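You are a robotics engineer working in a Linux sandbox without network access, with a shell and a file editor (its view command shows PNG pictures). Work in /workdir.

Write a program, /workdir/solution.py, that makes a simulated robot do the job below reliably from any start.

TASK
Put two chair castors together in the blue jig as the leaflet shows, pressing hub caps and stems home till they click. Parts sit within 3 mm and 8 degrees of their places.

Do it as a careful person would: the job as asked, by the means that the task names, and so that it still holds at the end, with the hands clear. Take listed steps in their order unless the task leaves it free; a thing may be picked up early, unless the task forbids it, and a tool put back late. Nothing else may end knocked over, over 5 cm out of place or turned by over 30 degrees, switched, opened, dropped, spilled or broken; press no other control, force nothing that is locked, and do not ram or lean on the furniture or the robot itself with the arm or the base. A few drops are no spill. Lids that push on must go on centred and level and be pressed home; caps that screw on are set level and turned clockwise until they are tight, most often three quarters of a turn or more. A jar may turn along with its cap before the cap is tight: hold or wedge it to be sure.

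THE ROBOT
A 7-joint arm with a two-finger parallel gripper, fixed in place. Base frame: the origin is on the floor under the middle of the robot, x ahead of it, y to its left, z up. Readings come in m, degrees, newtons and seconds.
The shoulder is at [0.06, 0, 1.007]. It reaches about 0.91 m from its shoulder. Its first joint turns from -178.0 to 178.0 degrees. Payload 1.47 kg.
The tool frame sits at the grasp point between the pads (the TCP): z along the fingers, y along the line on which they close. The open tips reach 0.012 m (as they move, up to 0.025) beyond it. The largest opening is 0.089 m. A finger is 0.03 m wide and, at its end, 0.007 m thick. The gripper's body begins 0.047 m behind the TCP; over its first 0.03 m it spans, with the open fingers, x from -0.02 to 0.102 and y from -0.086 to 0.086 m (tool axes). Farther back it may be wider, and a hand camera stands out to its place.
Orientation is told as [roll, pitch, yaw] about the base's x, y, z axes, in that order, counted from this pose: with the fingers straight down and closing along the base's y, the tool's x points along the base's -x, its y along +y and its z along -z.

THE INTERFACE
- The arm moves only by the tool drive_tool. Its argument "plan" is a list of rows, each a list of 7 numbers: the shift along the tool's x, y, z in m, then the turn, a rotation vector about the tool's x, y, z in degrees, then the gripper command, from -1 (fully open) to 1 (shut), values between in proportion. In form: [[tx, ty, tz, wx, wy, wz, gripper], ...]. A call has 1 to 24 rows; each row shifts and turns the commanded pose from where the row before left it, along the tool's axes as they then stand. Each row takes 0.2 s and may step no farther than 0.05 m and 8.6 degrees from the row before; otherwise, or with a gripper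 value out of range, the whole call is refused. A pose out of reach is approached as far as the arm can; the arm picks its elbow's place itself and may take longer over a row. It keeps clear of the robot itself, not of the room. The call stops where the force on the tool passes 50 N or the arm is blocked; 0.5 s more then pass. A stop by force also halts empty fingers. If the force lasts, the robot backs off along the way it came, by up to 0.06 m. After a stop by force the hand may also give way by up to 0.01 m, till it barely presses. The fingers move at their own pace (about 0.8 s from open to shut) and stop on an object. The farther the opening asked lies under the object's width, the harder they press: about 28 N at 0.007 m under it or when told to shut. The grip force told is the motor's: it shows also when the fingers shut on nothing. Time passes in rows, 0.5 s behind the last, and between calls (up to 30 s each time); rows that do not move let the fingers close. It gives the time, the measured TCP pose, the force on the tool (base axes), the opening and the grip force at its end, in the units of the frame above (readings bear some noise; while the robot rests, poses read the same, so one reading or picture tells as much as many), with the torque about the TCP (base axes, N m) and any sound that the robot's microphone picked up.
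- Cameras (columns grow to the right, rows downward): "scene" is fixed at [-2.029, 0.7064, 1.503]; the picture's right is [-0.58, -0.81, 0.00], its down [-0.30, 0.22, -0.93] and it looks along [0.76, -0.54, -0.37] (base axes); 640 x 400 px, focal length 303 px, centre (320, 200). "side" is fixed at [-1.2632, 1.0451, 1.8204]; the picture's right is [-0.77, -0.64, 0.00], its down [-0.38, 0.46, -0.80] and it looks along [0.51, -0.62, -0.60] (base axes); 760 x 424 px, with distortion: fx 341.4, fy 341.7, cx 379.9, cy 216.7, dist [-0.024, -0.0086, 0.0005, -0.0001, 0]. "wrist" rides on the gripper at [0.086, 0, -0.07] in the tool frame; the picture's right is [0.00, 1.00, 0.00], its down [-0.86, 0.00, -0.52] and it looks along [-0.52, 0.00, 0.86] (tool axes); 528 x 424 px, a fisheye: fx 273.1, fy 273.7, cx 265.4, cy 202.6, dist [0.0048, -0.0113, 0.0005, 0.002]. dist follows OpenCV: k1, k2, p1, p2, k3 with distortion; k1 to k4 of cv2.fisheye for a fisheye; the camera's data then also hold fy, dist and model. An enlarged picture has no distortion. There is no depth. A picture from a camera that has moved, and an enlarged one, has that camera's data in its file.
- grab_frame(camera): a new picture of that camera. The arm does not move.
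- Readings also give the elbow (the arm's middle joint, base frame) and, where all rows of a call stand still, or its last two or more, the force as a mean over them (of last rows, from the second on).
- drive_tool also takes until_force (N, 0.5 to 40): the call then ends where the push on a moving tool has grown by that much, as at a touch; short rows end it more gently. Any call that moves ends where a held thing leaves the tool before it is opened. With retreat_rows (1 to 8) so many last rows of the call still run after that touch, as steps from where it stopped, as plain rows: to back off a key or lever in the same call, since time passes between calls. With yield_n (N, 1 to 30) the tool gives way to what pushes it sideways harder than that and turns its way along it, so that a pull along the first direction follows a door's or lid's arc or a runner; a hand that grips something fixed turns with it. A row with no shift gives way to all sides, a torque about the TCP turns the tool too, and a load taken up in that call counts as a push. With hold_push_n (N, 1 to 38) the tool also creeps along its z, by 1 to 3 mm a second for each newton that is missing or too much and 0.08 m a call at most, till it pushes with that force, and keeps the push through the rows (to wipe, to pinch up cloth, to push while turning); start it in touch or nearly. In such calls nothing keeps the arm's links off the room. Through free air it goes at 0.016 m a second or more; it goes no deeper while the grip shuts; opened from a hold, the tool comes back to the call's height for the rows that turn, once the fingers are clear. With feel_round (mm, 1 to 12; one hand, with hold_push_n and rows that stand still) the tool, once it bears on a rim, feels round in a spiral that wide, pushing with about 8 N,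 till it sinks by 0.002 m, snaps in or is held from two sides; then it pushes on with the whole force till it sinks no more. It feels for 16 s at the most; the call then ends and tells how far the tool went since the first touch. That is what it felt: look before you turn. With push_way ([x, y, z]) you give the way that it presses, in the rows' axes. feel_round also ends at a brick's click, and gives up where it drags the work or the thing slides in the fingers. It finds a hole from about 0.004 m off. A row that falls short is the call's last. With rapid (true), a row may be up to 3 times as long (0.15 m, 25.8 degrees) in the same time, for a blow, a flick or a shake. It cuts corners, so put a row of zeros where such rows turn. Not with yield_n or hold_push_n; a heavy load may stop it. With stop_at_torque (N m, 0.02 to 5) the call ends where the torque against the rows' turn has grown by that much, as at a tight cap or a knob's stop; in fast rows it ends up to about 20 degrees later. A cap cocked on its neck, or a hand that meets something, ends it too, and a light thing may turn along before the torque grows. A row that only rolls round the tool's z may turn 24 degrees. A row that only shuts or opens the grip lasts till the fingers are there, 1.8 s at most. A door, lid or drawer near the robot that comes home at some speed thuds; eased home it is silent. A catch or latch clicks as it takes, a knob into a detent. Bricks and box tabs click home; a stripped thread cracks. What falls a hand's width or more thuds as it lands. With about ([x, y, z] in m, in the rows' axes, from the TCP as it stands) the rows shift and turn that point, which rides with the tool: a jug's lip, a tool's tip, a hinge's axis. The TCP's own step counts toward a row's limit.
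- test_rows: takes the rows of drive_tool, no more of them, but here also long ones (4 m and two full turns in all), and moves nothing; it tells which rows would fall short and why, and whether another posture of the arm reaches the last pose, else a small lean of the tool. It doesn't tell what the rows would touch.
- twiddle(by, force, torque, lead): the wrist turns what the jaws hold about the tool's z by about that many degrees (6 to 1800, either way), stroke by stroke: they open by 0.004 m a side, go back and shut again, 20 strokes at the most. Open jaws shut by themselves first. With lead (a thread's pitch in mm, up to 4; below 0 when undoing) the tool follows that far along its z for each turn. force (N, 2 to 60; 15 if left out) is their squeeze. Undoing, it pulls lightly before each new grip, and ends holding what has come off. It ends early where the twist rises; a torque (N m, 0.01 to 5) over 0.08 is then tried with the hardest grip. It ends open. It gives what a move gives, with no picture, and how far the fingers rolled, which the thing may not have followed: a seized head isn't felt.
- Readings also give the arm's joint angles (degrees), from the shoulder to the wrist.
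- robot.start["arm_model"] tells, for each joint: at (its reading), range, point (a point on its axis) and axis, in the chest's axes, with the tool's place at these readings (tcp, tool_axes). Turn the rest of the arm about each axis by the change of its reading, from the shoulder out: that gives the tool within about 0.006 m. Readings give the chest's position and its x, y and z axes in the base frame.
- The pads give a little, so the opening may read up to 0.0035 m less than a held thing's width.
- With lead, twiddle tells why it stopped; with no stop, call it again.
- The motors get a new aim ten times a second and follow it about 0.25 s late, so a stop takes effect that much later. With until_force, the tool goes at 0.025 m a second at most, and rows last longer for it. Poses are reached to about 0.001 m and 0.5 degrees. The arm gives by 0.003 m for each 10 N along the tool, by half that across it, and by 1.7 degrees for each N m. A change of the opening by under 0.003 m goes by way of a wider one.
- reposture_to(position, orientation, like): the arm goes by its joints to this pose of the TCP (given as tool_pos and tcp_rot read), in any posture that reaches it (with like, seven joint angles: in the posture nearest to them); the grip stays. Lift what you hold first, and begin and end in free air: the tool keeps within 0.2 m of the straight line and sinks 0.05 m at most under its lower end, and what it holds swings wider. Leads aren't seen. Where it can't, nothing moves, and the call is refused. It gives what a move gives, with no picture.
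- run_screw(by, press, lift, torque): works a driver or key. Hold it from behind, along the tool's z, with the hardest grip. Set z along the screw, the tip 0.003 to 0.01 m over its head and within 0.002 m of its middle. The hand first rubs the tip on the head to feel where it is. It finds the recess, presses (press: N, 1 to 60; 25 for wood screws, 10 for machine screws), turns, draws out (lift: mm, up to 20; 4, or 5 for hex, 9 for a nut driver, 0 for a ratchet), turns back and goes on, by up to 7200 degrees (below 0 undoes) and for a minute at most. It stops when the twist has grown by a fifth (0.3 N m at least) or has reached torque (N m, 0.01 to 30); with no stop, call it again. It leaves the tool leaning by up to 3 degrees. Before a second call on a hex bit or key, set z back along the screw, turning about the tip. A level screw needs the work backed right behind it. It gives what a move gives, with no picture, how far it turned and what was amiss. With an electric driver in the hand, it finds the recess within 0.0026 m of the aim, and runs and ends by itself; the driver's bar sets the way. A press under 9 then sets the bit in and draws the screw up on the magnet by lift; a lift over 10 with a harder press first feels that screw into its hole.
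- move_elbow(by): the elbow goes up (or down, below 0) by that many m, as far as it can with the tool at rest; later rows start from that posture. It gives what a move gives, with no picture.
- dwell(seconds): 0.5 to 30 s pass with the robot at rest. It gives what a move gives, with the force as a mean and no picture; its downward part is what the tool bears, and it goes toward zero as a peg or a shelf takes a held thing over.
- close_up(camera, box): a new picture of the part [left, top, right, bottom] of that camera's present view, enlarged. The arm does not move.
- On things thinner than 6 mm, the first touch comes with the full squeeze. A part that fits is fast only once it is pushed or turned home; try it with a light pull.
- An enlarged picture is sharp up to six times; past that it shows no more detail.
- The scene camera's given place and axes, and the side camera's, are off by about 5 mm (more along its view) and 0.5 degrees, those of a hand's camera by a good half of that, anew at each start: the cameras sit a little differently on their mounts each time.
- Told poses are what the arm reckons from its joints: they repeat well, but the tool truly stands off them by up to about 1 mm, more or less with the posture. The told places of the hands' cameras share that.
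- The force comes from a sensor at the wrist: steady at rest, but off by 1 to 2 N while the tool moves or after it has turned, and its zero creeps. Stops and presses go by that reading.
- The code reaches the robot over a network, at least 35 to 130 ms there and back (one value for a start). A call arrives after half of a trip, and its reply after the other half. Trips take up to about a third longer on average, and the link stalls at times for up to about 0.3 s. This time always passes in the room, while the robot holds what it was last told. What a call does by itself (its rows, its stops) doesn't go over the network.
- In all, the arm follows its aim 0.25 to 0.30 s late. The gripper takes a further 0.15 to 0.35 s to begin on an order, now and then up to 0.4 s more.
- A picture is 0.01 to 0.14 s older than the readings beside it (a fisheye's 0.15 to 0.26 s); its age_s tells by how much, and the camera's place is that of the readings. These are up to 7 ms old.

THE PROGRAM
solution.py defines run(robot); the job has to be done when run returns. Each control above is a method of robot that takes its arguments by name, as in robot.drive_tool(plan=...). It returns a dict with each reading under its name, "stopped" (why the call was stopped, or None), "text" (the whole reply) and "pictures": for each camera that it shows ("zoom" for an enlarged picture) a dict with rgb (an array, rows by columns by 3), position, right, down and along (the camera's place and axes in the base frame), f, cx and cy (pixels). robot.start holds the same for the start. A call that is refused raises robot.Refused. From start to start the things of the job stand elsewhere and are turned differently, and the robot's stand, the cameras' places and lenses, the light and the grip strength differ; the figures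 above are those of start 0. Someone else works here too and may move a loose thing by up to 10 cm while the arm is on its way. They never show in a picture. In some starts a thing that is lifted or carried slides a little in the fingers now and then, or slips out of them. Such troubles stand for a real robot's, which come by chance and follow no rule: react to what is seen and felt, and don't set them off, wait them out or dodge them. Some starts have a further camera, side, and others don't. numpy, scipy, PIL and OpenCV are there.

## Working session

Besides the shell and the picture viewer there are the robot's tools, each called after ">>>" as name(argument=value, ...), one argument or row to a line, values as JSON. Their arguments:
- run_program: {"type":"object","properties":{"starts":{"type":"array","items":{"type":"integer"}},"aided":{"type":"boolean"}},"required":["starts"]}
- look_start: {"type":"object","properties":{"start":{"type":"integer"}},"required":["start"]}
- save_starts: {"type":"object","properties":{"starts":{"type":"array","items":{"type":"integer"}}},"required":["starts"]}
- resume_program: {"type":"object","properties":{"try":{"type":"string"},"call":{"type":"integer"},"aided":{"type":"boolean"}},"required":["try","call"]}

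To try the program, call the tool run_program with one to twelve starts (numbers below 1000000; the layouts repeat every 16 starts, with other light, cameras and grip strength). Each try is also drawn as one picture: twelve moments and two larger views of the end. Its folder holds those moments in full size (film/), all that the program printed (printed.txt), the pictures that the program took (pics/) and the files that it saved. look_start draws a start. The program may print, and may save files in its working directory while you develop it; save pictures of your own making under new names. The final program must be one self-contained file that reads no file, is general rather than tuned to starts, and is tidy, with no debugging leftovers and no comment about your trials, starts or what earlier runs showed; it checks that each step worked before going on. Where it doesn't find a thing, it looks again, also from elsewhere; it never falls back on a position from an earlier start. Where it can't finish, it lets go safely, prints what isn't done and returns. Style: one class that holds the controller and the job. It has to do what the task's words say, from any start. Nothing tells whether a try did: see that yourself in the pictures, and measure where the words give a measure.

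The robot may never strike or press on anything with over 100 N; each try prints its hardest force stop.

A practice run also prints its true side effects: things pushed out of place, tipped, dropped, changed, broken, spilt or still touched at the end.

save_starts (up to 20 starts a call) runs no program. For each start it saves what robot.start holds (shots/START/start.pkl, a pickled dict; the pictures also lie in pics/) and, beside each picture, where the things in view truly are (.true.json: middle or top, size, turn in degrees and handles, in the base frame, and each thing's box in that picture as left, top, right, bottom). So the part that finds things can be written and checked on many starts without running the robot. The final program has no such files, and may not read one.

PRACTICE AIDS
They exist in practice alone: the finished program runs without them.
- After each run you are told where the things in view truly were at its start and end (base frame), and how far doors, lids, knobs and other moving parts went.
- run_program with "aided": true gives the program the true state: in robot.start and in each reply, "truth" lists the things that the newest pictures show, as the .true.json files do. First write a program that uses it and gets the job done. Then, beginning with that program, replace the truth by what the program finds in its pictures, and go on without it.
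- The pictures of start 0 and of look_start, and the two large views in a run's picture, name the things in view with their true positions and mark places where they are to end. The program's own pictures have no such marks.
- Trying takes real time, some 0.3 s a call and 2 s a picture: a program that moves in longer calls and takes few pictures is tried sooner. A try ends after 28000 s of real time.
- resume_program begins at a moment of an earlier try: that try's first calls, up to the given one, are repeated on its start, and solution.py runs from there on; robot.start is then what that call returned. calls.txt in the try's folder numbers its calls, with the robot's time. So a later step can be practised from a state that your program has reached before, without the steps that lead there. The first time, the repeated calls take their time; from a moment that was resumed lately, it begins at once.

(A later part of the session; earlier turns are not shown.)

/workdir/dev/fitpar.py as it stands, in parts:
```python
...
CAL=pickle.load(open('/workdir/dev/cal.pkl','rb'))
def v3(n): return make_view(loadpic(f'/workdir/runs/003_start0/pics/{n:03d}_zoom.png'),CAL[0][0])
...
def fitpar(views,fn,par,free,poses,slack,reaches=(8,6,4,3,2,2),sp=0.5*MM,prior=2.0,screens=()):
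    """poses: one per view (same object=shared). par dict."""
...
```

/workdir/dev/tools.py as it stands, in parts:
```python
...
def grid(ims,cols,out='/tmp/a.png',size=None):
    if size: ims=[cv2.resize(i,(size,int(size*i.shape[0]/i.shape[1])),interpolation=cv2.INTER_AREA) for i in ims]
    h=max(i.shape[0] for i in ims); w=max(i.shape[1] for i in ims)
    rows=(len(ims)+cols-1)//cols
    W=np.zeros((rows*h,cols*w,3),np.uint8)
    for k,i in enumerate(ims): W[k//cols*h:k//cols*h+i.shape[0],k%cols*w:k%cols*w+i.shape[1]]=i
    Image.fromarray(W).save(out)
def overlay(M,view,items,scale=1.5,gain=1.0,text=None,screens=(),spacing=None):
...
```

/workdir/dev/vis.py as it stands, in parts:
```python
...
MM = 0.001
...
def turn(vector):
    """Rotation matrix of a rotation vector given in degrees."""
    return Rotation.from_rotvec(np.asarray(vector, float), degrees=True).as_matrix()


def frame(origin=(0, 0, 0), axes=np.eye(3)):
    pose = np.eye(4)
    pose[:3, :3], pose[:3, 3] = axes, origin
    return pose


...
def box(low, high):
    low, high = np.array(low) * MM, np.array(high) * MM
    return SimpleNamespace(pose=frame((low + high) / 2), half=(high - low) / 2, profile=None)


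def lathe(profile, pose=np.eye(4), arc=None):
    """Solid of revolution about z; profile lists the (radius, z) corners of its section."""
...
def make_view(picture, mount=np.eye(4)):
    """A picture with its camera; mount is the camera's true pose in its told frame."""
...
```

View /tmp/b.png

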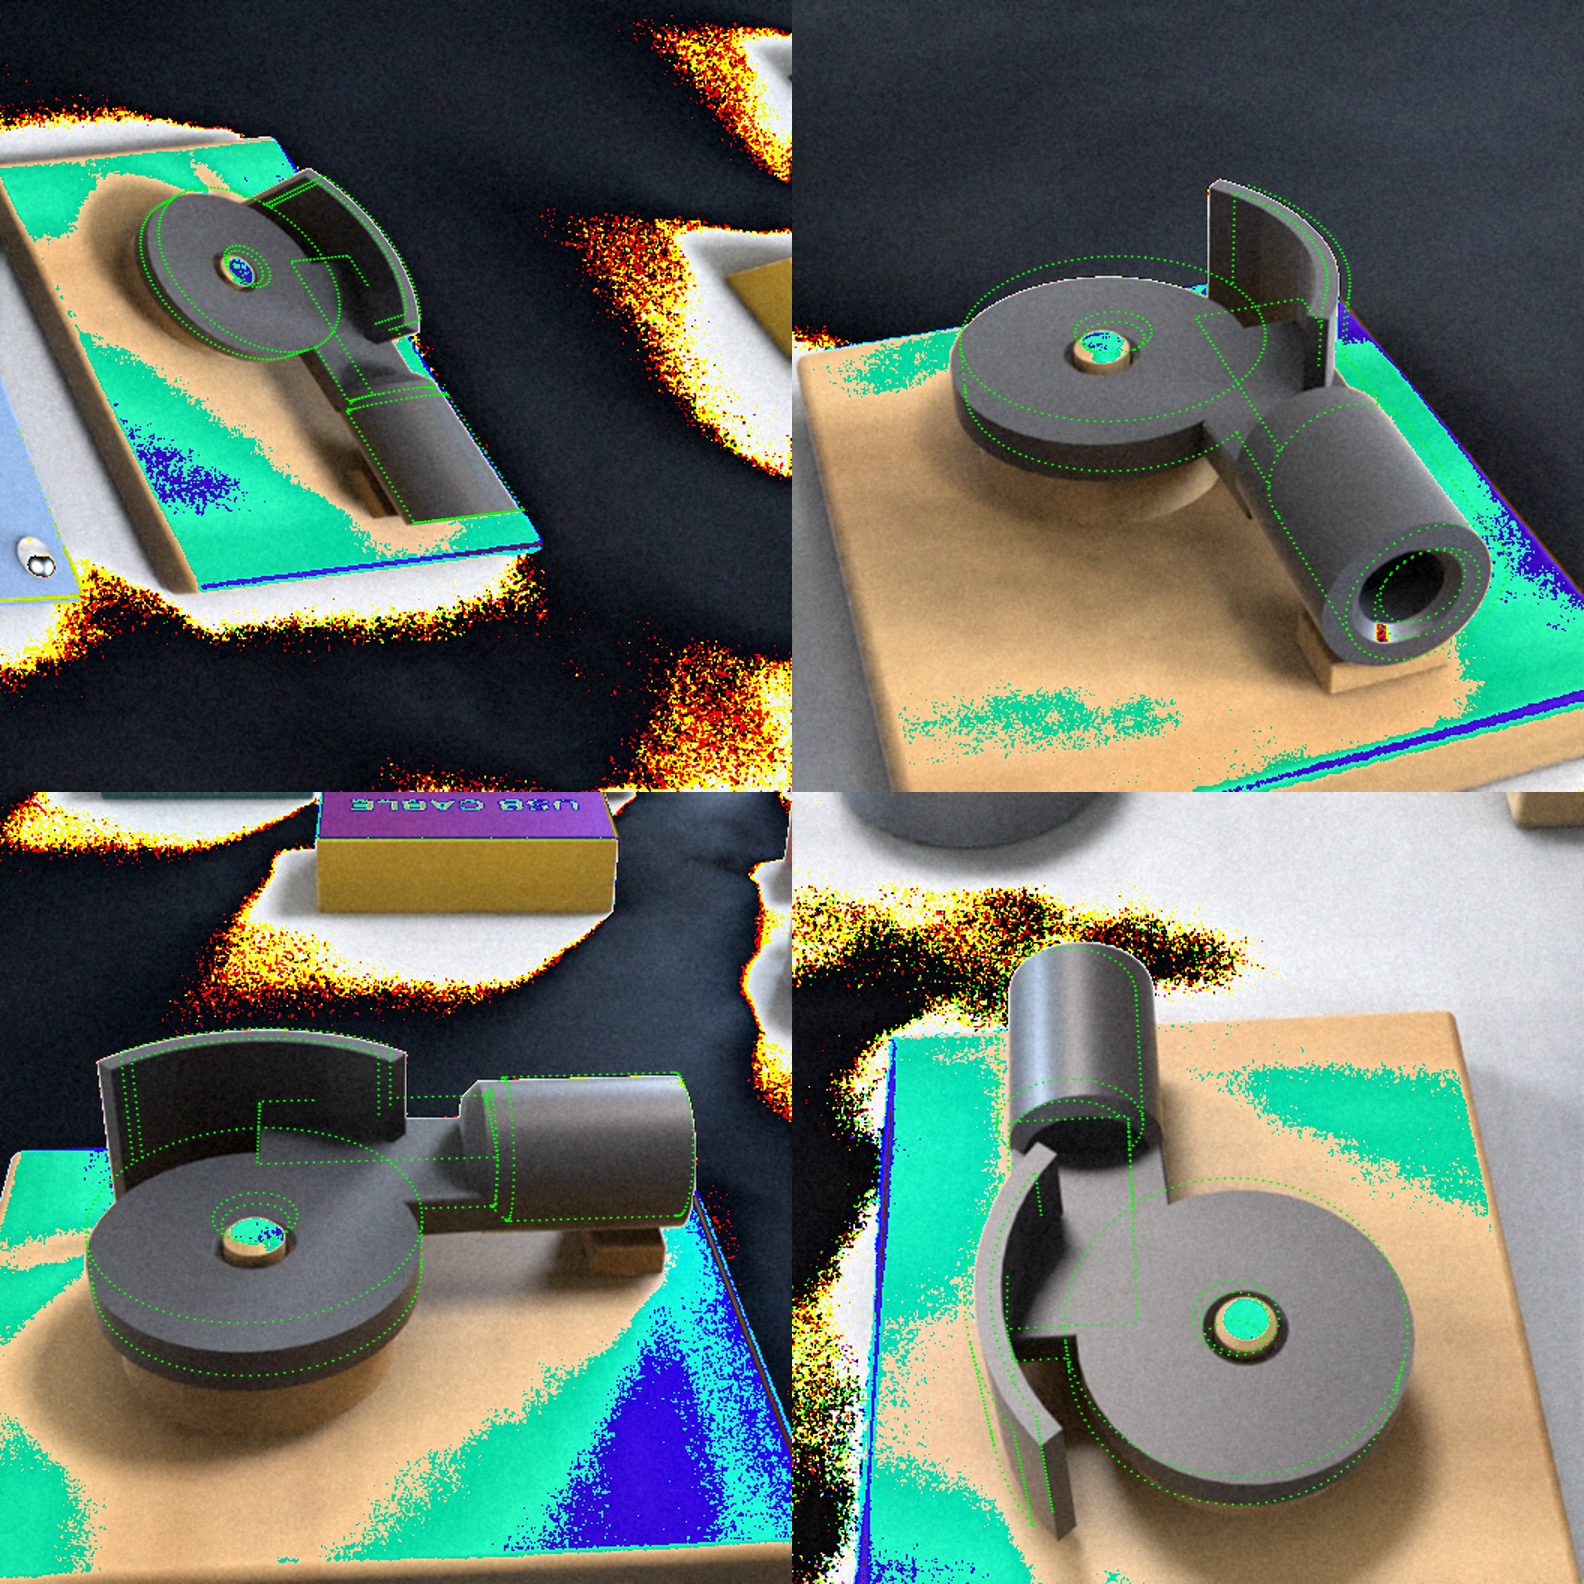

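```bash
cd /workdir; cat > /tmp/m2.py <<'E'
import sys; sys.path.insert(0,'/workdir/dev')
from fitpar import *
ALONG=turn(X*-90)  # z -> +y
def body(p):
    return [lathe([(p.b,0),(p.R,0),(p.R,p.t),(p.b1,p.t),(p.b,p.t-1)]),
      lathe([(p.h0,p.z0),(p.h1,p.z0),(p.h1,p.z1),(p.h0,p.z1)],arc=(p.a0,p.a1)),
      lathe([(p.sb1,-p.e),(p.sr,-p.e),(p.sr,-p.f-p.sc),(p.sr-p.sc,-p.f),(0,-p.f),(0,-p.f-3),(p.sb,-p.f-3),(p.sb,-p.e+1.2)],frame(np.array([p.sx,0,p.sz])*MM,ALONG)),
      box((p.n0,-p.f-1,0),(p.n1,p.n2,p.t))]
par=dict(b=4.25,R=21,t=6,b1=5.3,h0=29.5,h1=32,z0=-6,z1=21,a0=-40,a1=40,sb1=6.5,e=58,sr=10,f=28,sc=2,sb=5.3,sx=20,sz=3,n0=10,n1=29,n2=3)
vs=[v3(n) for n in (21,27,33,39)]
T=frame([0.539,0.435,0.751],turn(Z*-42))@frame([-0.0055,0.0185,0])
S,Ts,p=fitpar(vs,body,par,list(par),[T]*4,[3,3,3,1,1,2],reaches=(14,10,8,6,4,3,2,2),prior=3)
print(Ts[0][:3,3]*1000)
ims=[overlay(vis,v,[(S,Ts[0])],1.5,2.0,spacing=1*MM) for v in vs]
grid(ims,2,'/tmp/b.png')
E
python /tmp/m2.py | sed 's/np.float64//g'
```

```text
q 0.55 {'b': (4.98), 'R': (21.05), 't': (5.75), 'b1': (5.19), 'h0': (32.24), 'h1': (32.24), 'z0': (-6.15), 'z1': (18.39), 'a0': (-38.48), 'a1': (40.82), 'sb1': (7.39), 'e': (58.0), 'sr': (9.72), 'f': (27.57), 'sc': (2.73), 'sb': (5.34), 'sx': (20.59), 'sz': (3.32), 'n0': (8.69), 'n1': (28.52), 'n2': (3.15)}
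[[-1.1   0.67  1.61 -0.03 -0.43  0.23]]
[546.2  453.1  752.61]
```

View /tmp/b.png

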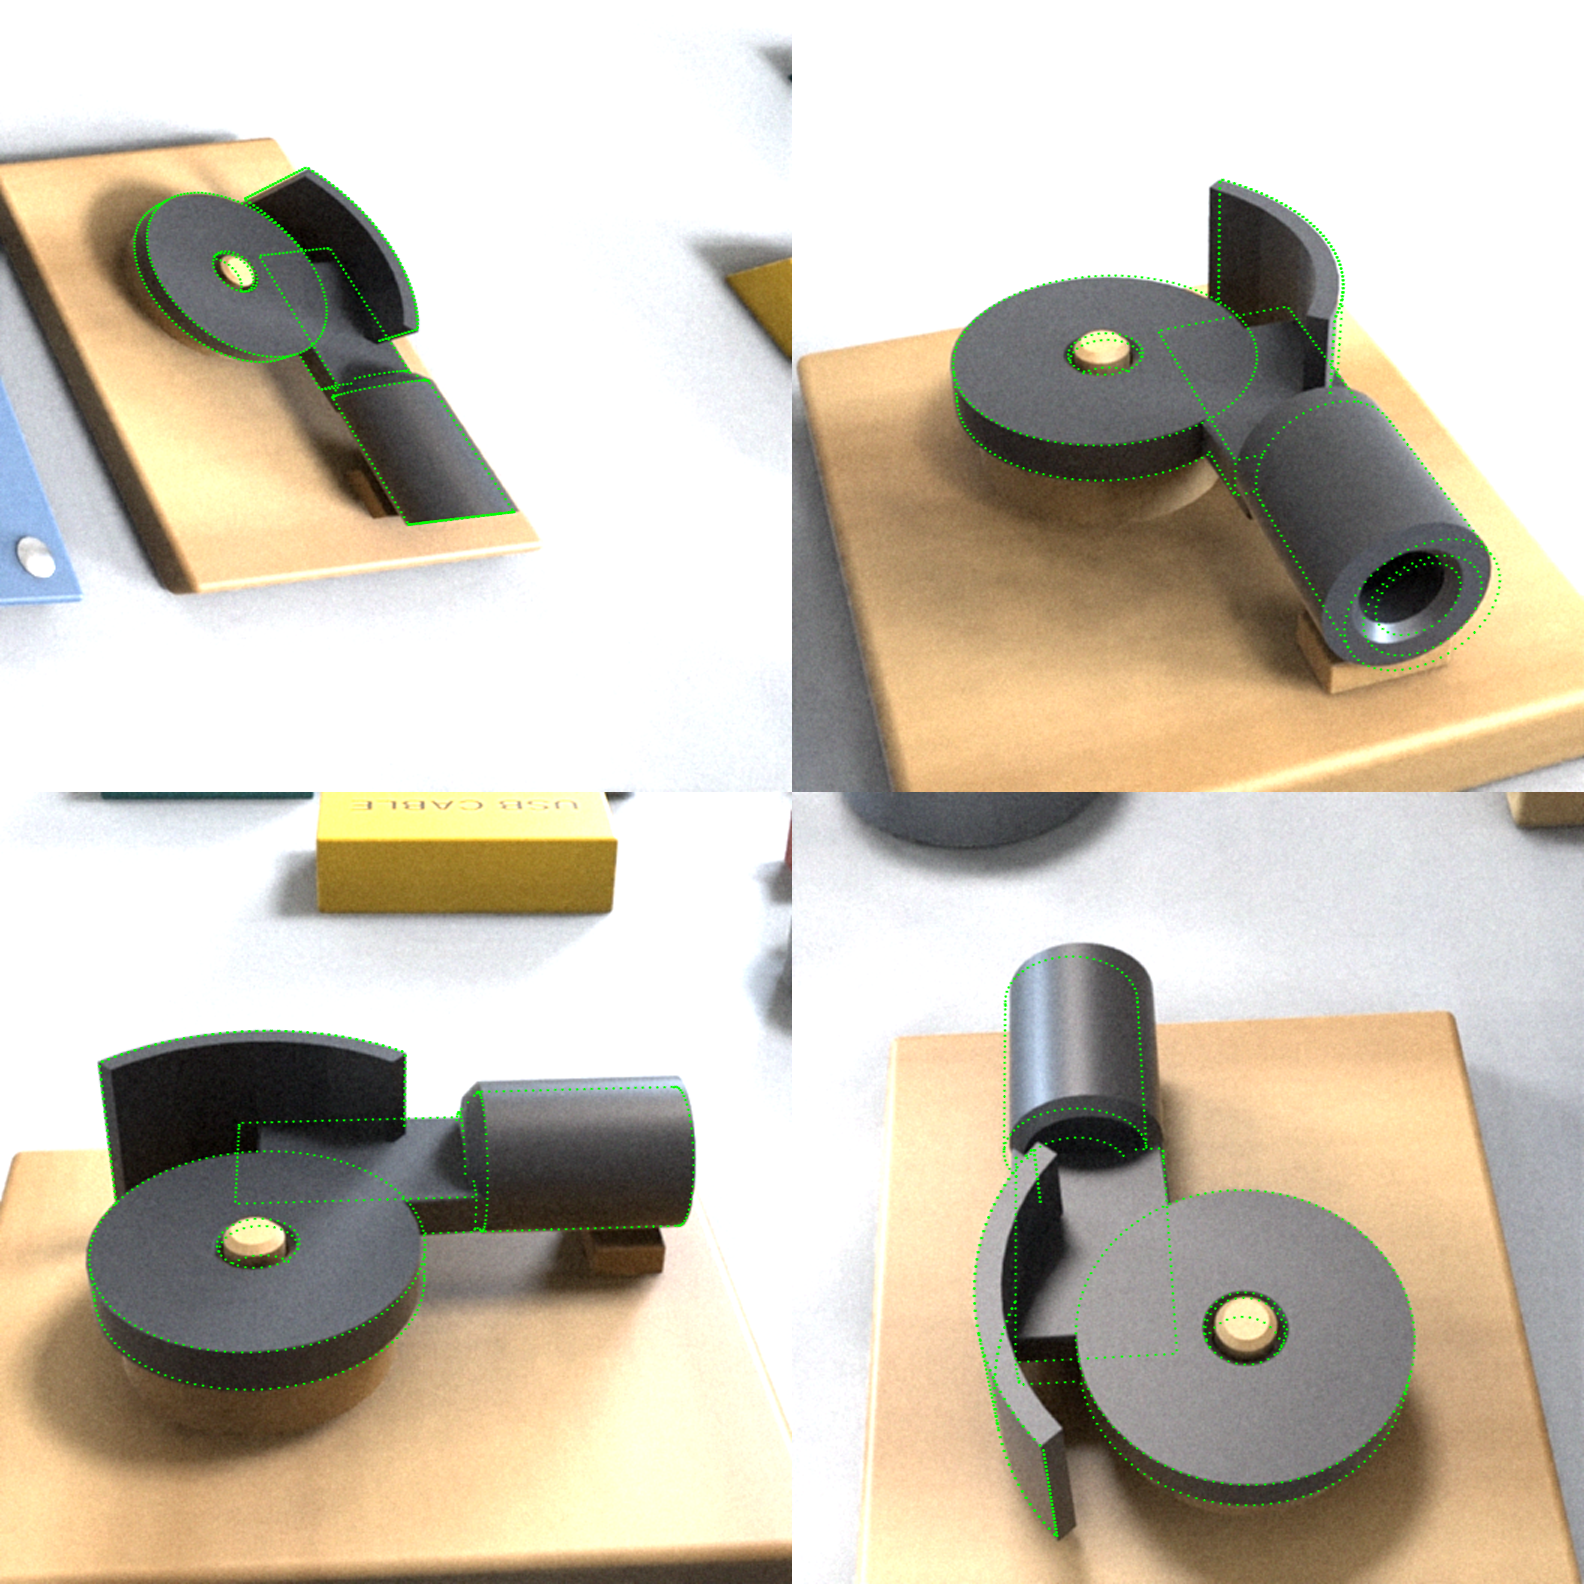

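```bash
cd /workdir; sed -i 's/^par=dict(b=4.25.*/par=dict(b=4.25,R=21,t=6,b1=5.3,h0=29.7,h1=32.2,z0=-8,z1=18.4,a0=-40,a1=40,sb1=6.8,e=58,sr=10.5,f=27.5,sc=2,sb=5.3,sx=19.0,sz=3,n0=8.7,n1=29,n2=0)/; s/^T=frame.*/T=frame([0.5462,0.4531,0.7525],turn(Z*-41.8))/; s/reaches=(14,10,8,6,4,3,2,2)/reaches=(6,5,4,3,2,2)/; s/list(par),/[k for k in par if k!="b"],/' /tmp/m2.py; python /tmp/m2.py | sed 's/np.float64//g'
cat > /tmp/m3.py <<'E'
import sys; sys.path.insert(0,'/workdir/dev')
from fitpar import *
log=pickle.load(open('runs/005_start0/log.pkl','rb'))
print([(i,e['tag']) for i,e in enumerate(log)])
print(CAL[0][1]@np.array([U,V,Z]).T*1000)
E
python /tmp/m3.py
```

```text
q 0.57 {'R': (21.03), 't': (5.71), 'b1': (5.2), 'h0': (28.97), 'h1': (32.12), 'z0': (-8.18), 'z1': (18.67), 'a0': (-39.28), 'a1': (39.95), 'sb1': (7.56), 'e': (57.91), 'sr': (10.54), 'f': (27.21), 'sc': (1.31), 'sb': (5.34), 'sx': (19.19), 'sz': (2.44), 'n0': (8.83), 'n1': (28.88), 'n2': (-0.13)}
[[-0.07 -0.    0.04  0.12 -0.11 -0.06]]
[546.13 453.1  752.54]
[(0, ('yaw', 0)), (1, ('yaw', -45)), (2, ('yaw', -90)), (3, ('yaw', -135)), (4, ('yaw', -180)), (5, ('yaw', -225)), (6, ('yaw', -270)), (7, ('h', 0.09)), (8, ('h', 0.25)), (9, ('tilt', array([ 0.71, -0.71,  0.  ]))), (10, ('tilt', array([-0.71,  0.71, -0.  ]))), (11, ('tilt', array([0.71, 0.71, 0.  ]))), (12, ('tilt', array([-0.71, -0.71, -0.  ]))), (13, ('shift', array([ 0.07, -0.07,  0.  ]))), (14, ('shift', array([-0.07,  0.07, -0.  ]))), (15, ('shift', array([-0.07, -0.07, -0.  ]))), (16, ('fing', -1)), (17, ('fing', -0.5)), (18, ('fing', 0)), (19, ('fing', 0.5)), (20, ('fing', 0.8)), (21, ('fing', 1))]
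[[-233.99  646.95  747.24]
 [-234.09  748.98  746.96]
 [  -8.19  646.98  747.49]
 [  -8.14  748.93  747.24]]
```

View /tmp/b.png

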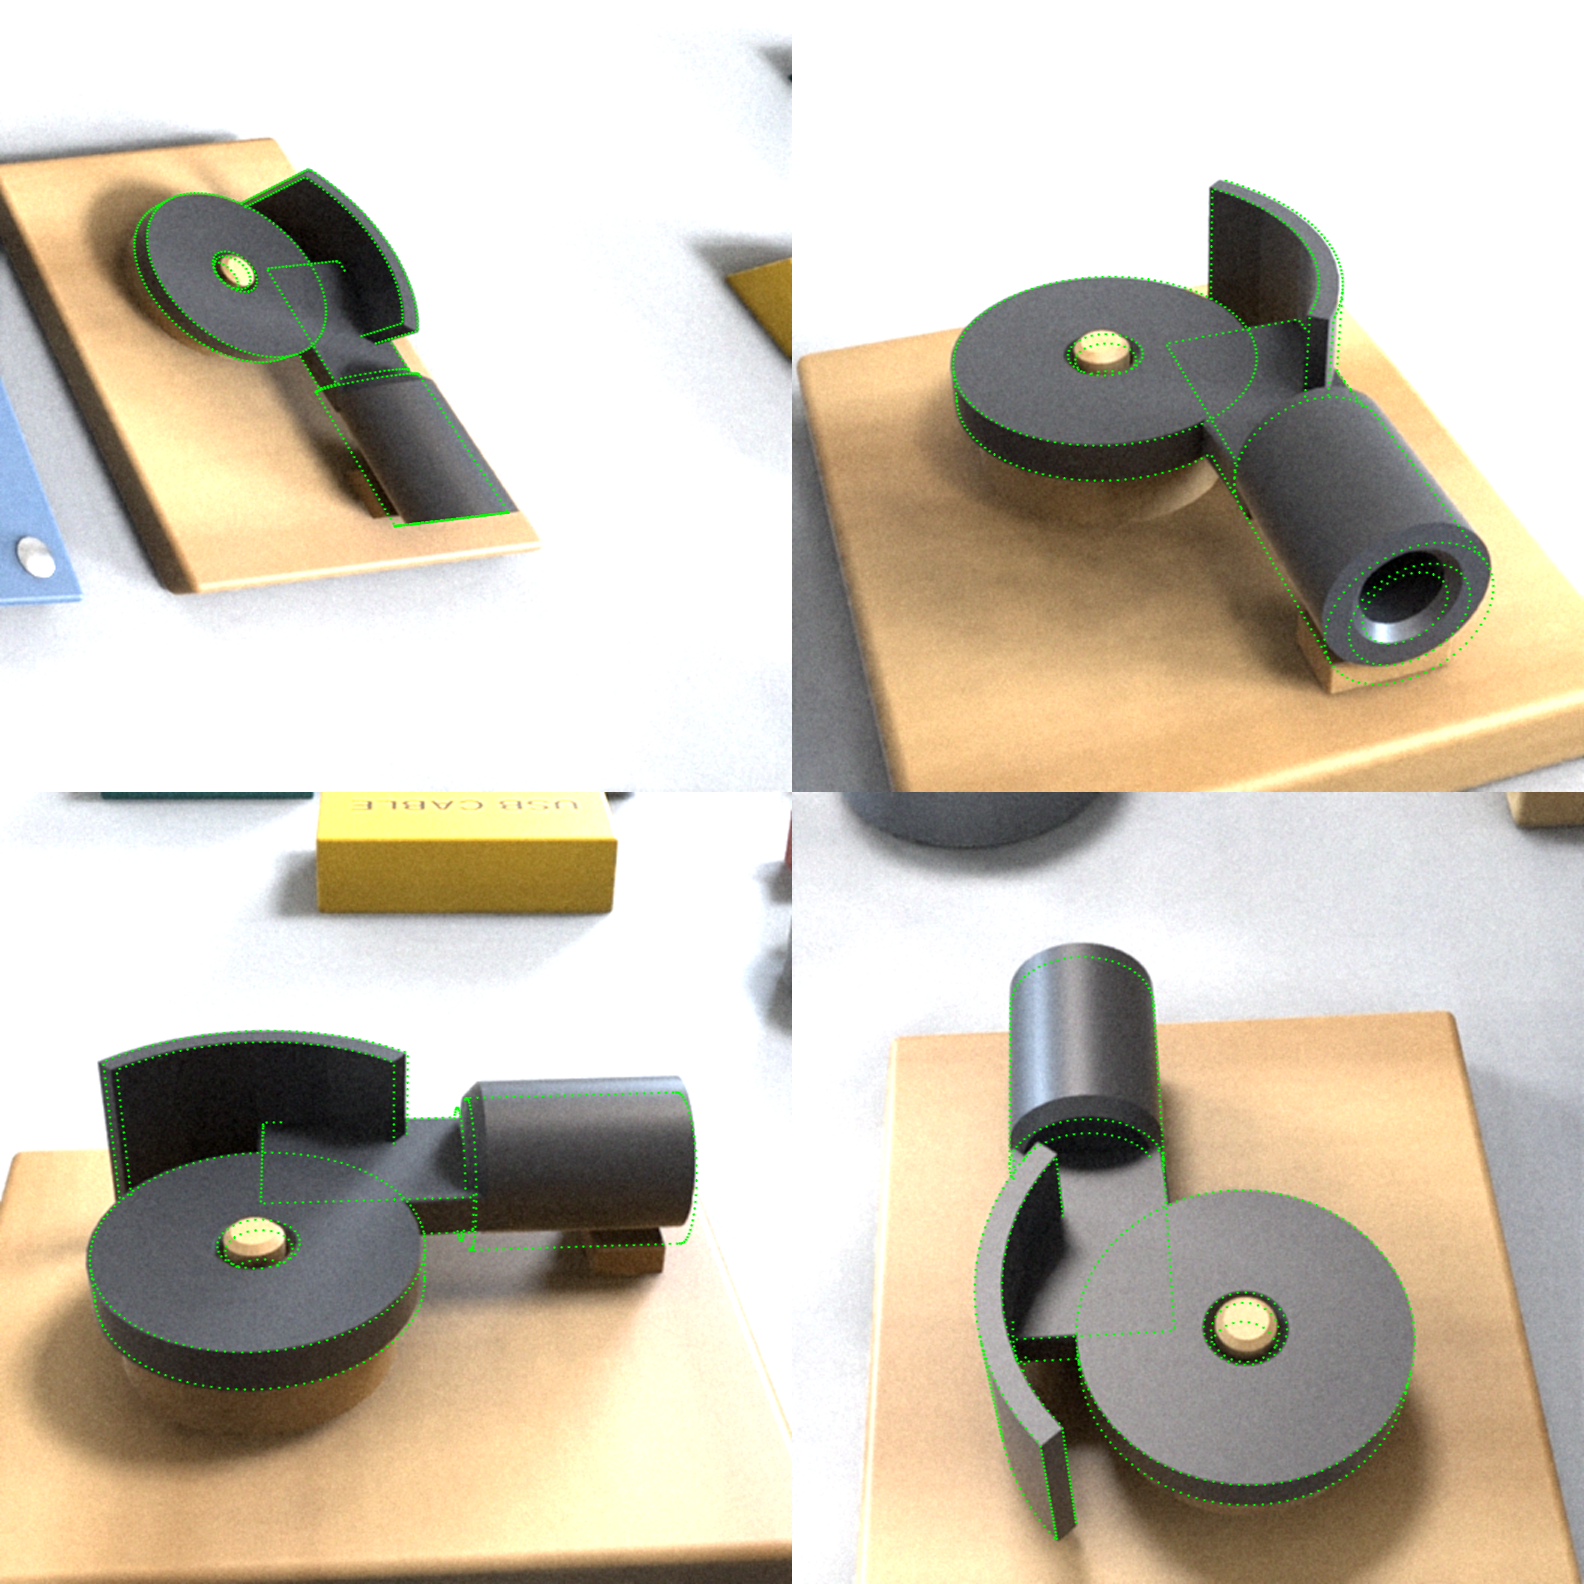

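```bash
cd /workdir; sed -i 's/^par=dict(b=4.25.*/par=dict(b=4.25,R=21,t=6,b1=5.3,h0=29,h1=32,z0=-8,z1=19,a0=-40,a1=40,sb1=7,e=58,sr=10,f=27,sc=2.5,sb=5.3,sx=19.0,sz=5.5,n0=9,n1=29,n2=0)/; s/0.7525/0.7522/' /tmp/m2.py; python /tmp/m2.py | sed 's/np.float64//g'
cat > /tmp/m3.py <<'E'
import sys; sys.path.insert(0,'/workdir/dev')
from fitpar import *
log=pickle.load(open('runs/005_start0/log.pkl','rb'))
J=frame(-0.1211*U+0.698*V+0.746*Z,turn(Z*-45))
def jig(p):
    S=[box((-120,-58,-16),(120,58,0))]
    for s in (-1,1):
        x=s*p.px+p.ox
        S+=[lathe([(p.pr,0),(p.pr+0.1,0),(p.pr+.1,0.1)],frame([x*MM,p.py*MM,0])),
            box((x+p.b0,p.by0,0),(x+p.b1,p.by1,p.bh)),
            box((x+p.g0,p.gy0,0),(x+p.g1,p.gy1,p.gh)),box((x+p.g2,p.gy0,0),(x+p.g3,p.gy1,p.gh))]
    return S
par=dict(px=60,ox=0,py=20,pr=11.5,b0=-12,b1=12,by0=48,by1=58,bh=30,g0=4.5,g1=8.5,g2=29.5,g3=33.5,gy0=-40,gy1=-32,gh=22)
vs=[v3(n) for n in (87,93,99)]+[make_view(log[3]['pic'],CAL[0][0])]
S=jig(SimpleNamespace(**par))
ims=[overlay(vis,v,[(S,J)],1.5,1.5,spacing=1.5*MM) for v in vs]
grid(ims,2,'/tmp/a.png')
E
python /tmp/m3.py
```

```text
q 0.63 {'R': (21.04), 't': (5.72), 'b1': (5.2), 'h0': (28.97), 'h1': (32.13), 'z0': (-8.0), 'z1': (18.61), 'a0': (-38.75), 'a1': (40.52), 'sb1': (6.82), 'e': (57.72), 'sr': (10.36), 'f': (27.21), 'sc': (2.76), 'sb': (5.24), 'sx': (19.14), 'sz': (5.54), 'n0': (8.83), 'n1': (28.92), 'n2': (0.15)}
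[[-0.06 -0.01  0.36  0.07 -0.19 -0.62]]
[546.14 453.09 752.56]
```

View /tmp/a.png

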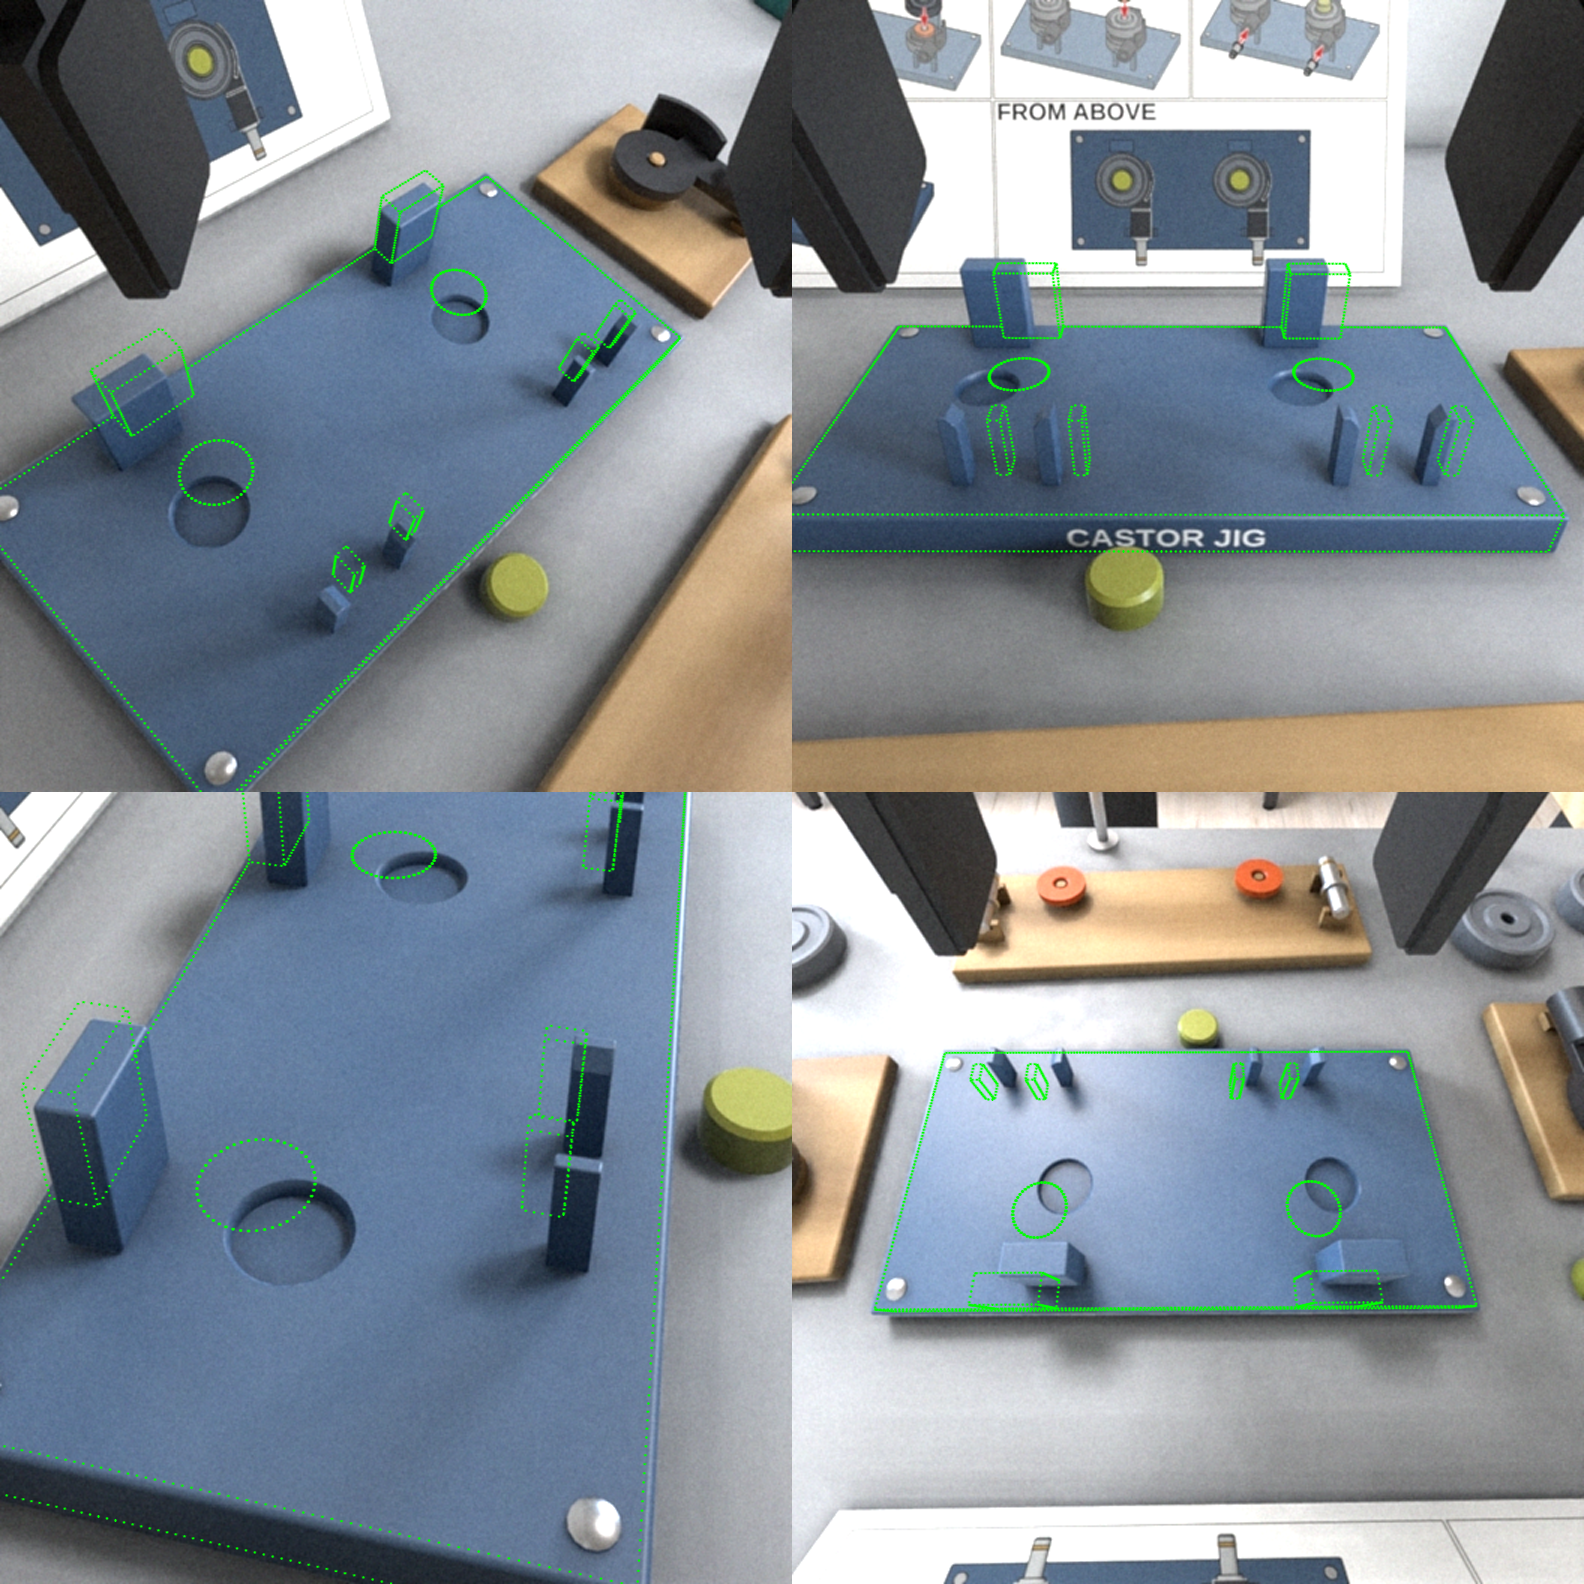

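```bash
cd /workdir; cat > /tmp/m3.py <<'E'
import sys; sys.path.insert(0,'/workdir/dev')
from fitpar import *
log=pickle.load(open('runs/005_start0/log.pkl','rb'))
J=frame(-0.1211*U+0.698*V+0.746*Z,turn(Z*-45))
def jig(p):
    S=[box((-p.W,-p.D,-16),(p.W,p.D,0))]
    for s in (-1,1):
        x=s*p.px+p.ox
        S+=[lathe([(p.pr,0),(p.pr+0.01,0),(p.pr+.01,0.1)],frame([x*MM,p.py*MM,0])),
            box((x+p.b0,p.by0,0),(x+p.b1,p.by1,p.bh)),
            box((x+p.g0,p.gy0,0),(x+p.g1,p.gy1,p.gh)),box((x+p.g2,p.gy0,0),(x+p.g3,p.gy1,p.gh))]
        S+=[lathe([(0,0),(4,0),(0,0.3)],frame([s*0.113,t*0.051,p.sz*MM])) for t in (-1,1)]
    return S
par=dict(W=120,D=58,px=60,ox=-10,py=9,pr=11.5,b0=-12,b1=12,by0=38,by1=48,bh=33,g0=3.5,g1=8.5,g2=29.5,g3=34.5,gy0=-46,gy1=-38,gh=24,sz=1)
vs=[v3(n) for n in (87,93,99)]+[make_view(log[k]['pic'],CAL[0][0]) for k in (3,0,1,5,6,7,9,11,12)]
S,Ts,p=fitpar(vs,jig,par,list(par),[J]*len(vs),[1,1,1,0,0,1],reaches=(8,6,4,3,2,2),sp=1*MM)
ims=[overlay(vis,v,[(S,Ts[0])],1.5,1.5,spacing=1.5*MM) for v in vs[:4]]
grid(ims,2,'/tmp/a.png')
E
python /tmp/m3.py| sed 's/np.float64//g'
```

```text
q 0.79 {'W': (121.54), 'D': (60.0), 'px': (59.91), 'ox': (-9.79), 'py': (9.64), 'pr': (11.86), 'b0': (-12.09), 'b1': (10.65), 'by0': (38.48), 'by1': (49.63), 'bh': (35.98), 'g0': (1.85), 'g1': (7.35), 'g2': (29.89), 'g3': (35.24), 'gy0': (-45.71), 'gy1': (-38.21), 'gh': (24.73), 'sz': (1.34)}
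[[ 0.16 -0.15 -0.2  -0.    0.   -0.03]]
```

View /tmp/a.png

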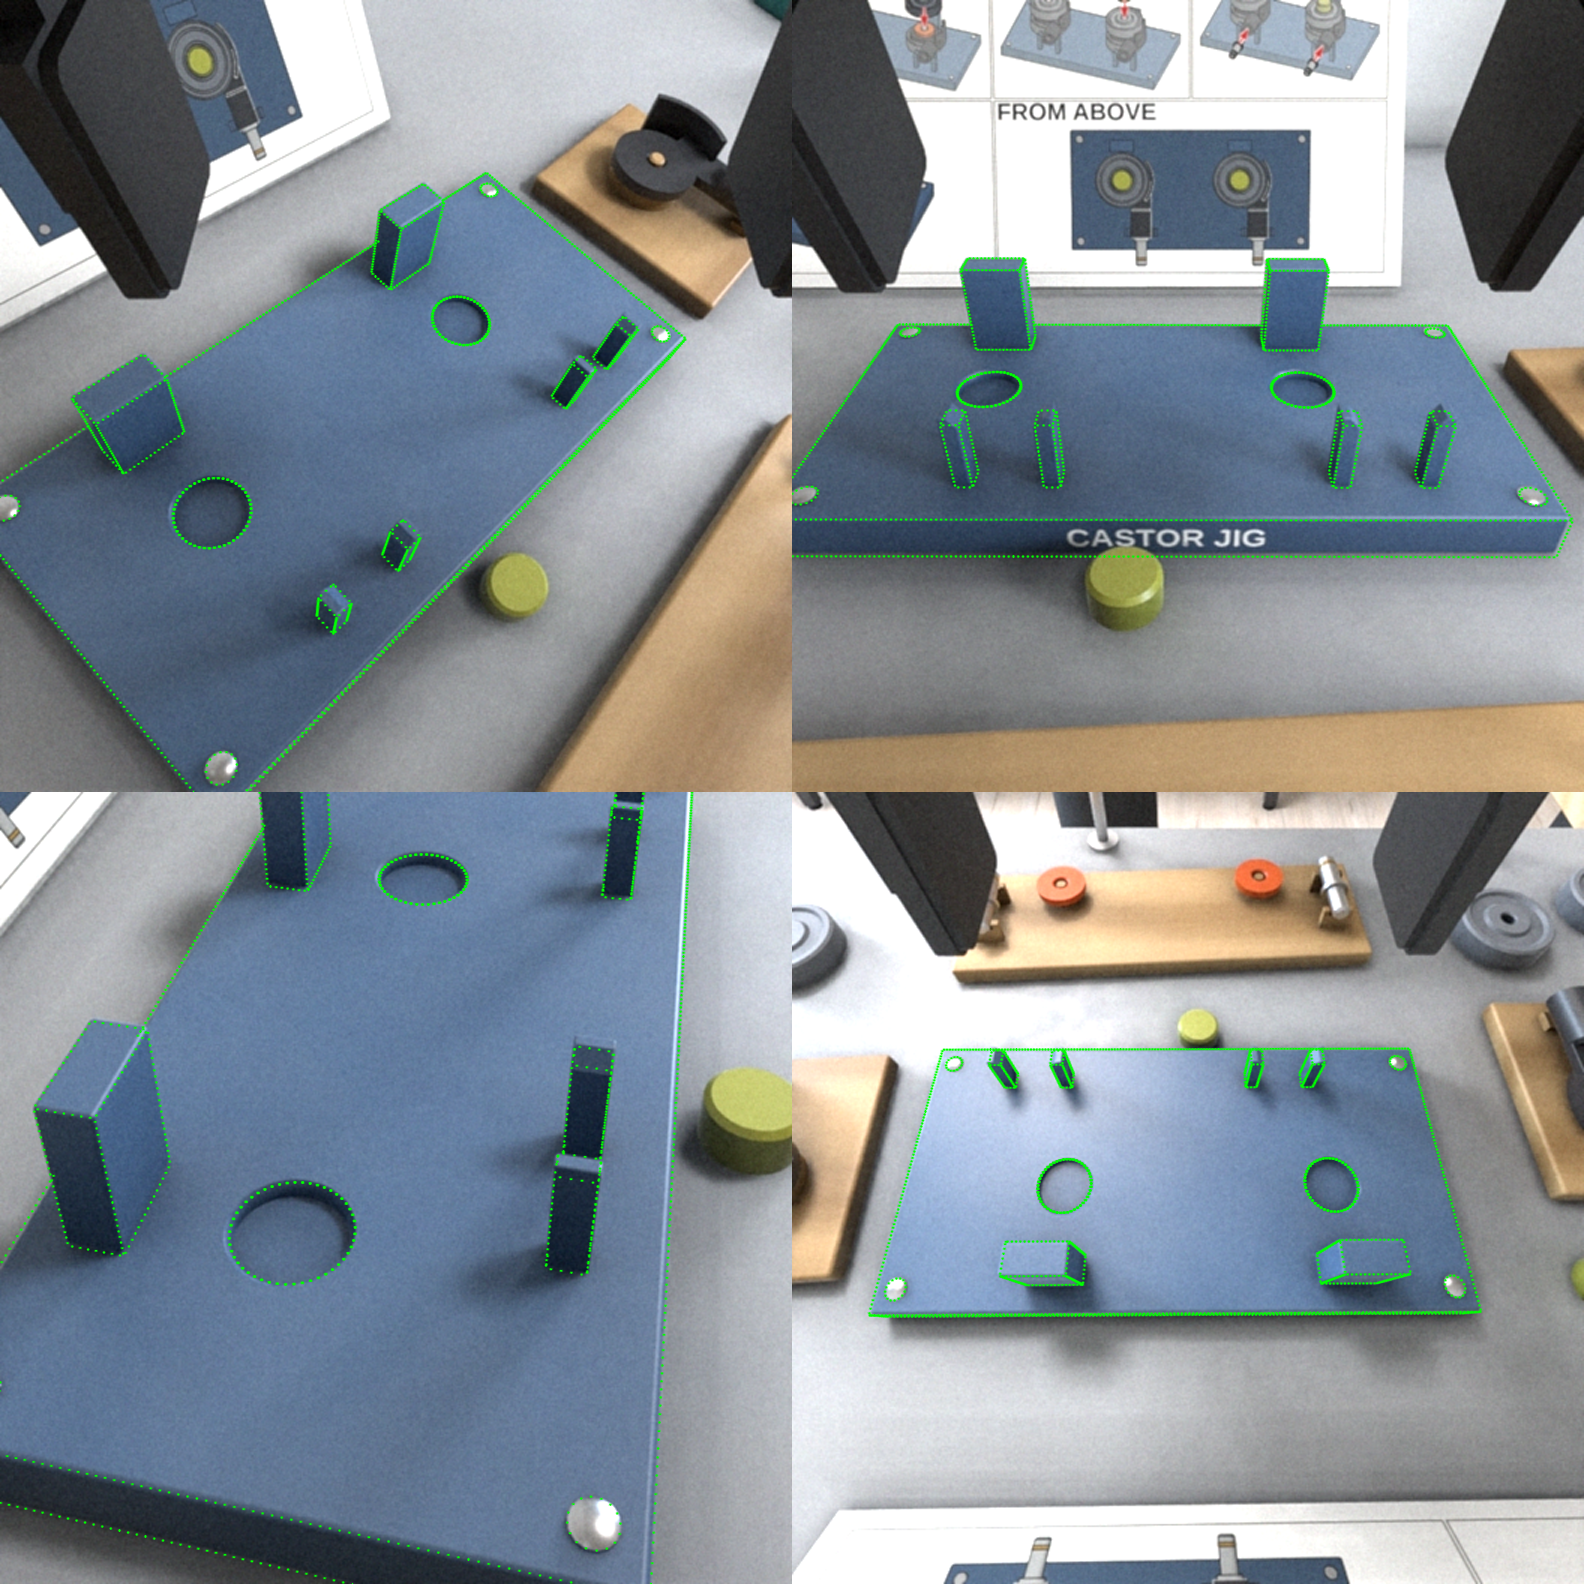

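```bash
cd /workdir; cat > /tmp/m4.py <<'E'
import sys; sys.path.insert(0,'/workdir/dev')
from fitpar import *
ALONG=turn(X*-90)
STEM=[lathe([(0,-28),(4,-28),(5.5,-26.5),(5.5,-22.5),(5.5,-20),(5.5,-2.7),(8,-2.7),(8,0),(5,0),(5,16.8),(3.8,18),(0,18)],frame(axes=ALONG))]
def cr(p):
    S=list(STEM)
    for y0,y1,r,a,b,h in ((p.y0,p.y1,5.5,p.a,p.b,p.h),(p.y2,p.y3,5,p.a2,p.b2,p.h2)):
        S+=[box((-a,y0,-p.d),(a,y1,-r)),box((a,y0,-p.d),(b,y1,h)),box((-b,y0,-p.d),(-a,y1,h))]
    return S
par=dict(y0=-21,y1=-18,y2=10,y3=13,a=6,b=9,a2=5.5,b2=8.5,h=0,h2=0,d=16)
vs=[v3(n) for n in (45,51,57,69)]
T=frame(np.array([382.69,392.94,758.15])*MM,turn(Z*-42.2))
S,Ts,p=fitpar(vs,cr,par,list(par),[T]*4,[.3,.3,.3,.3,.3,.3],reaches=(14,10,8,6,4,3,2))
ims=[overlay(vis,v,[(S,Ts[0])],1.5,1.3,spacing=0.7*MM) for v in vs]
grid(ims,2)
E
python /tmp/m4.py| sed 's/np.float64//g'
python - <<'E'
import pickle,numpy as np
for s in (0,1,5,17,40):
    d=pickle.load(open(f'/workdir/shots/{s}/start.pkl','rb'))
    print({k:v for k,v in d.items() if k not in('pictures','text','truth','arm_model')})
print(d['arm_model'])
E
```

```text
q 0.58 {'y0': (-20.66), 'y1': (-17.25), 'y2': (10.24), 'y3': (13.99), 'a': (6.01), 'b': (9.01), 'a2': (5.27), 'b2': (8.93), 'h': (-0.88), 'h2': (-1.26), 'd': (16.04)}
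[[-0.01 -0.    0.09 -0.   -0.2  -0.02]]
{'stopped': None, 't': 0.0, 'tool_pos': [0.0542, 0.4255, 1.0653], 'tcp_rot': [0.0, 0.0, 0.0], 'wrist_force': [0.0, 0.0, 0.0], 'torque': [0.0, 0.0, 0.0], 'finger_gap': 0.0887, 'grasp_force': 0.1, 'joint angles': [90.7, -10.4, 0.1, 112.0, 0.0, 78.5, -89.2], 'elbow': [0.0599, -0.0009, 1.305], 'chest position': [-0.0003, -0.0, 1.007], 'chest axes': [[1.0, 0.0, 0.0], [0.0, 1.0, 0.0], [0.0, 0.0, 1.0]]}
{'stopped': None, 't': 0.0, 'tool_pos': [0.3008, 0.3485, 1.0333], 'tcp_rot': [0.0, 0.0, 0.0], 'wrist_force': [0.0, 0.0, 0.0], 'torque': [0.0, 0.0, 0.0], 'finger_gap': 0.0887, 'grasp_force': 0.0, 'joint angles': [55.0, -10.7, 0.4, 117.5, 0.0, 73.2, -124.7], 'elbow': [0.0581, -0.0021, 1.305], 'chest position': [-0.0001, 0.0001, 1.0071], 'chest axes': [[1.0, 0.0, 0.0], [0.0, 1.0, 0.0], [0.0, 0.0, 1.0]]}
{'stopped': None, 't': 0.0, 'tool_pos': [0.2555, 0.2897, 1.025], 'tcp_rot': [0.0, 0.0, 0.0], 'wrist_force': [0.0, 0.0, 0.0], 'torque': [0.0, 0.0, 0.0], 'finger_gap': 0.0888, 'grasp_force': 0.1, 'joint angles': [56.2, -25.2, -0.1, 131.6, -0.1, 73.5, -123.9], 'elbow': [0.017, -0.0639, 1.294], 'chest position': [0.0002, -0.0001, 1.0068], 'chest axes': [[1.0, 0.0, 0.0], [0.0, 1.0, 0.0], [0.0, 0.0, 1.0]]}
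{'stopped': None, 't': 0.0, 'tool_pos': [0.046, 0.4676, 1.0901], 'tcp_rot': [0.0, -0.1, 0.1], 'wrist_force': [0.0, 0.0, 0.0], 'torque': [0.0, 0.0, 0.0], 'finger_gap': 0.0888, 'grasp_force': 0.0, 'joint angles': [91.4, -2.0, 0.4, 99.0, 0.0, 83.0, -88.3], 'elbow': [0.0591, 0.0419, 1.302], 'chest position': [0.0001, 0.0002, 1.007], 'chest axes': [[1.0, 0.0, 0.0], [0.0, 1.0, 0.0], [0.0, 0.0, 1.0]]}
{'stopped': None, 't': 0.0, 'tool_pos': [0.071, 0.4237, 1.0712], 'tcp_rot': [0.0, 0.0, 0.0], 'wrist_force': [0.0, 0.0, 0.0], 'torque': [0.0, 0.0, 0.0], 'finger_gap': 0.0888, 'grasp_force': 0.1, 'joint angles': [87.8, -10.8, 0.6, 111.4, 0.1, 79.4, -91.6], 'elbow': [0.059, -0.0028, 1.3049], 'chest position': [0.0, 0.0001, 1.007], 'chest axes': [[1.0, 0.0, 0.0], [0.0, 1.0, 0.0], [0.0, 0.0, 1.0]]}
{'at': [87.79, -10.78, 0.65, 111.36, 0.14, 79.39, -91.61], 'range': [[-175.0, 175.0], [-116.0, 118.0], [-175.0, 175.0], [-3.0, 181.0], [-175.0, 175.0], [-95.0, 178.0], [-175.0, 175.0]], 'point': [[0.06, 0.0, 0.0], [0.06, 0.0, 0.0], [0.0579, -0.0548, 0.2878], [0.0593, -0.0032, 0.2976], [0.0689, 0.3476, 0.311], [0.0689, 0.3476, 0.311], [0.071, 0.4236, 0.214]], 'axis': [[0.0, 0.0, 1.0], [-0.9993, 0.0386, 0.0], [-0.0072, -0.1869, 0.9824], [-0.9996, 0.0274, -0.0021], [0.0273, 0.9826, -0.1836], [-0.9996, 0.0279, 0.0002], [-0.0002, 0.0006, -1.0]], 'slides': [False, False, False, False, False, False, False], 'tcp': [0.0709, 0.4237, 0.0642], 'tool_axes': [[-1.0, -0.0002, 0.0002], [-0.0002, 1.0, 0.0006], [-0.0002, 0.0006, -1.0]]}
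```

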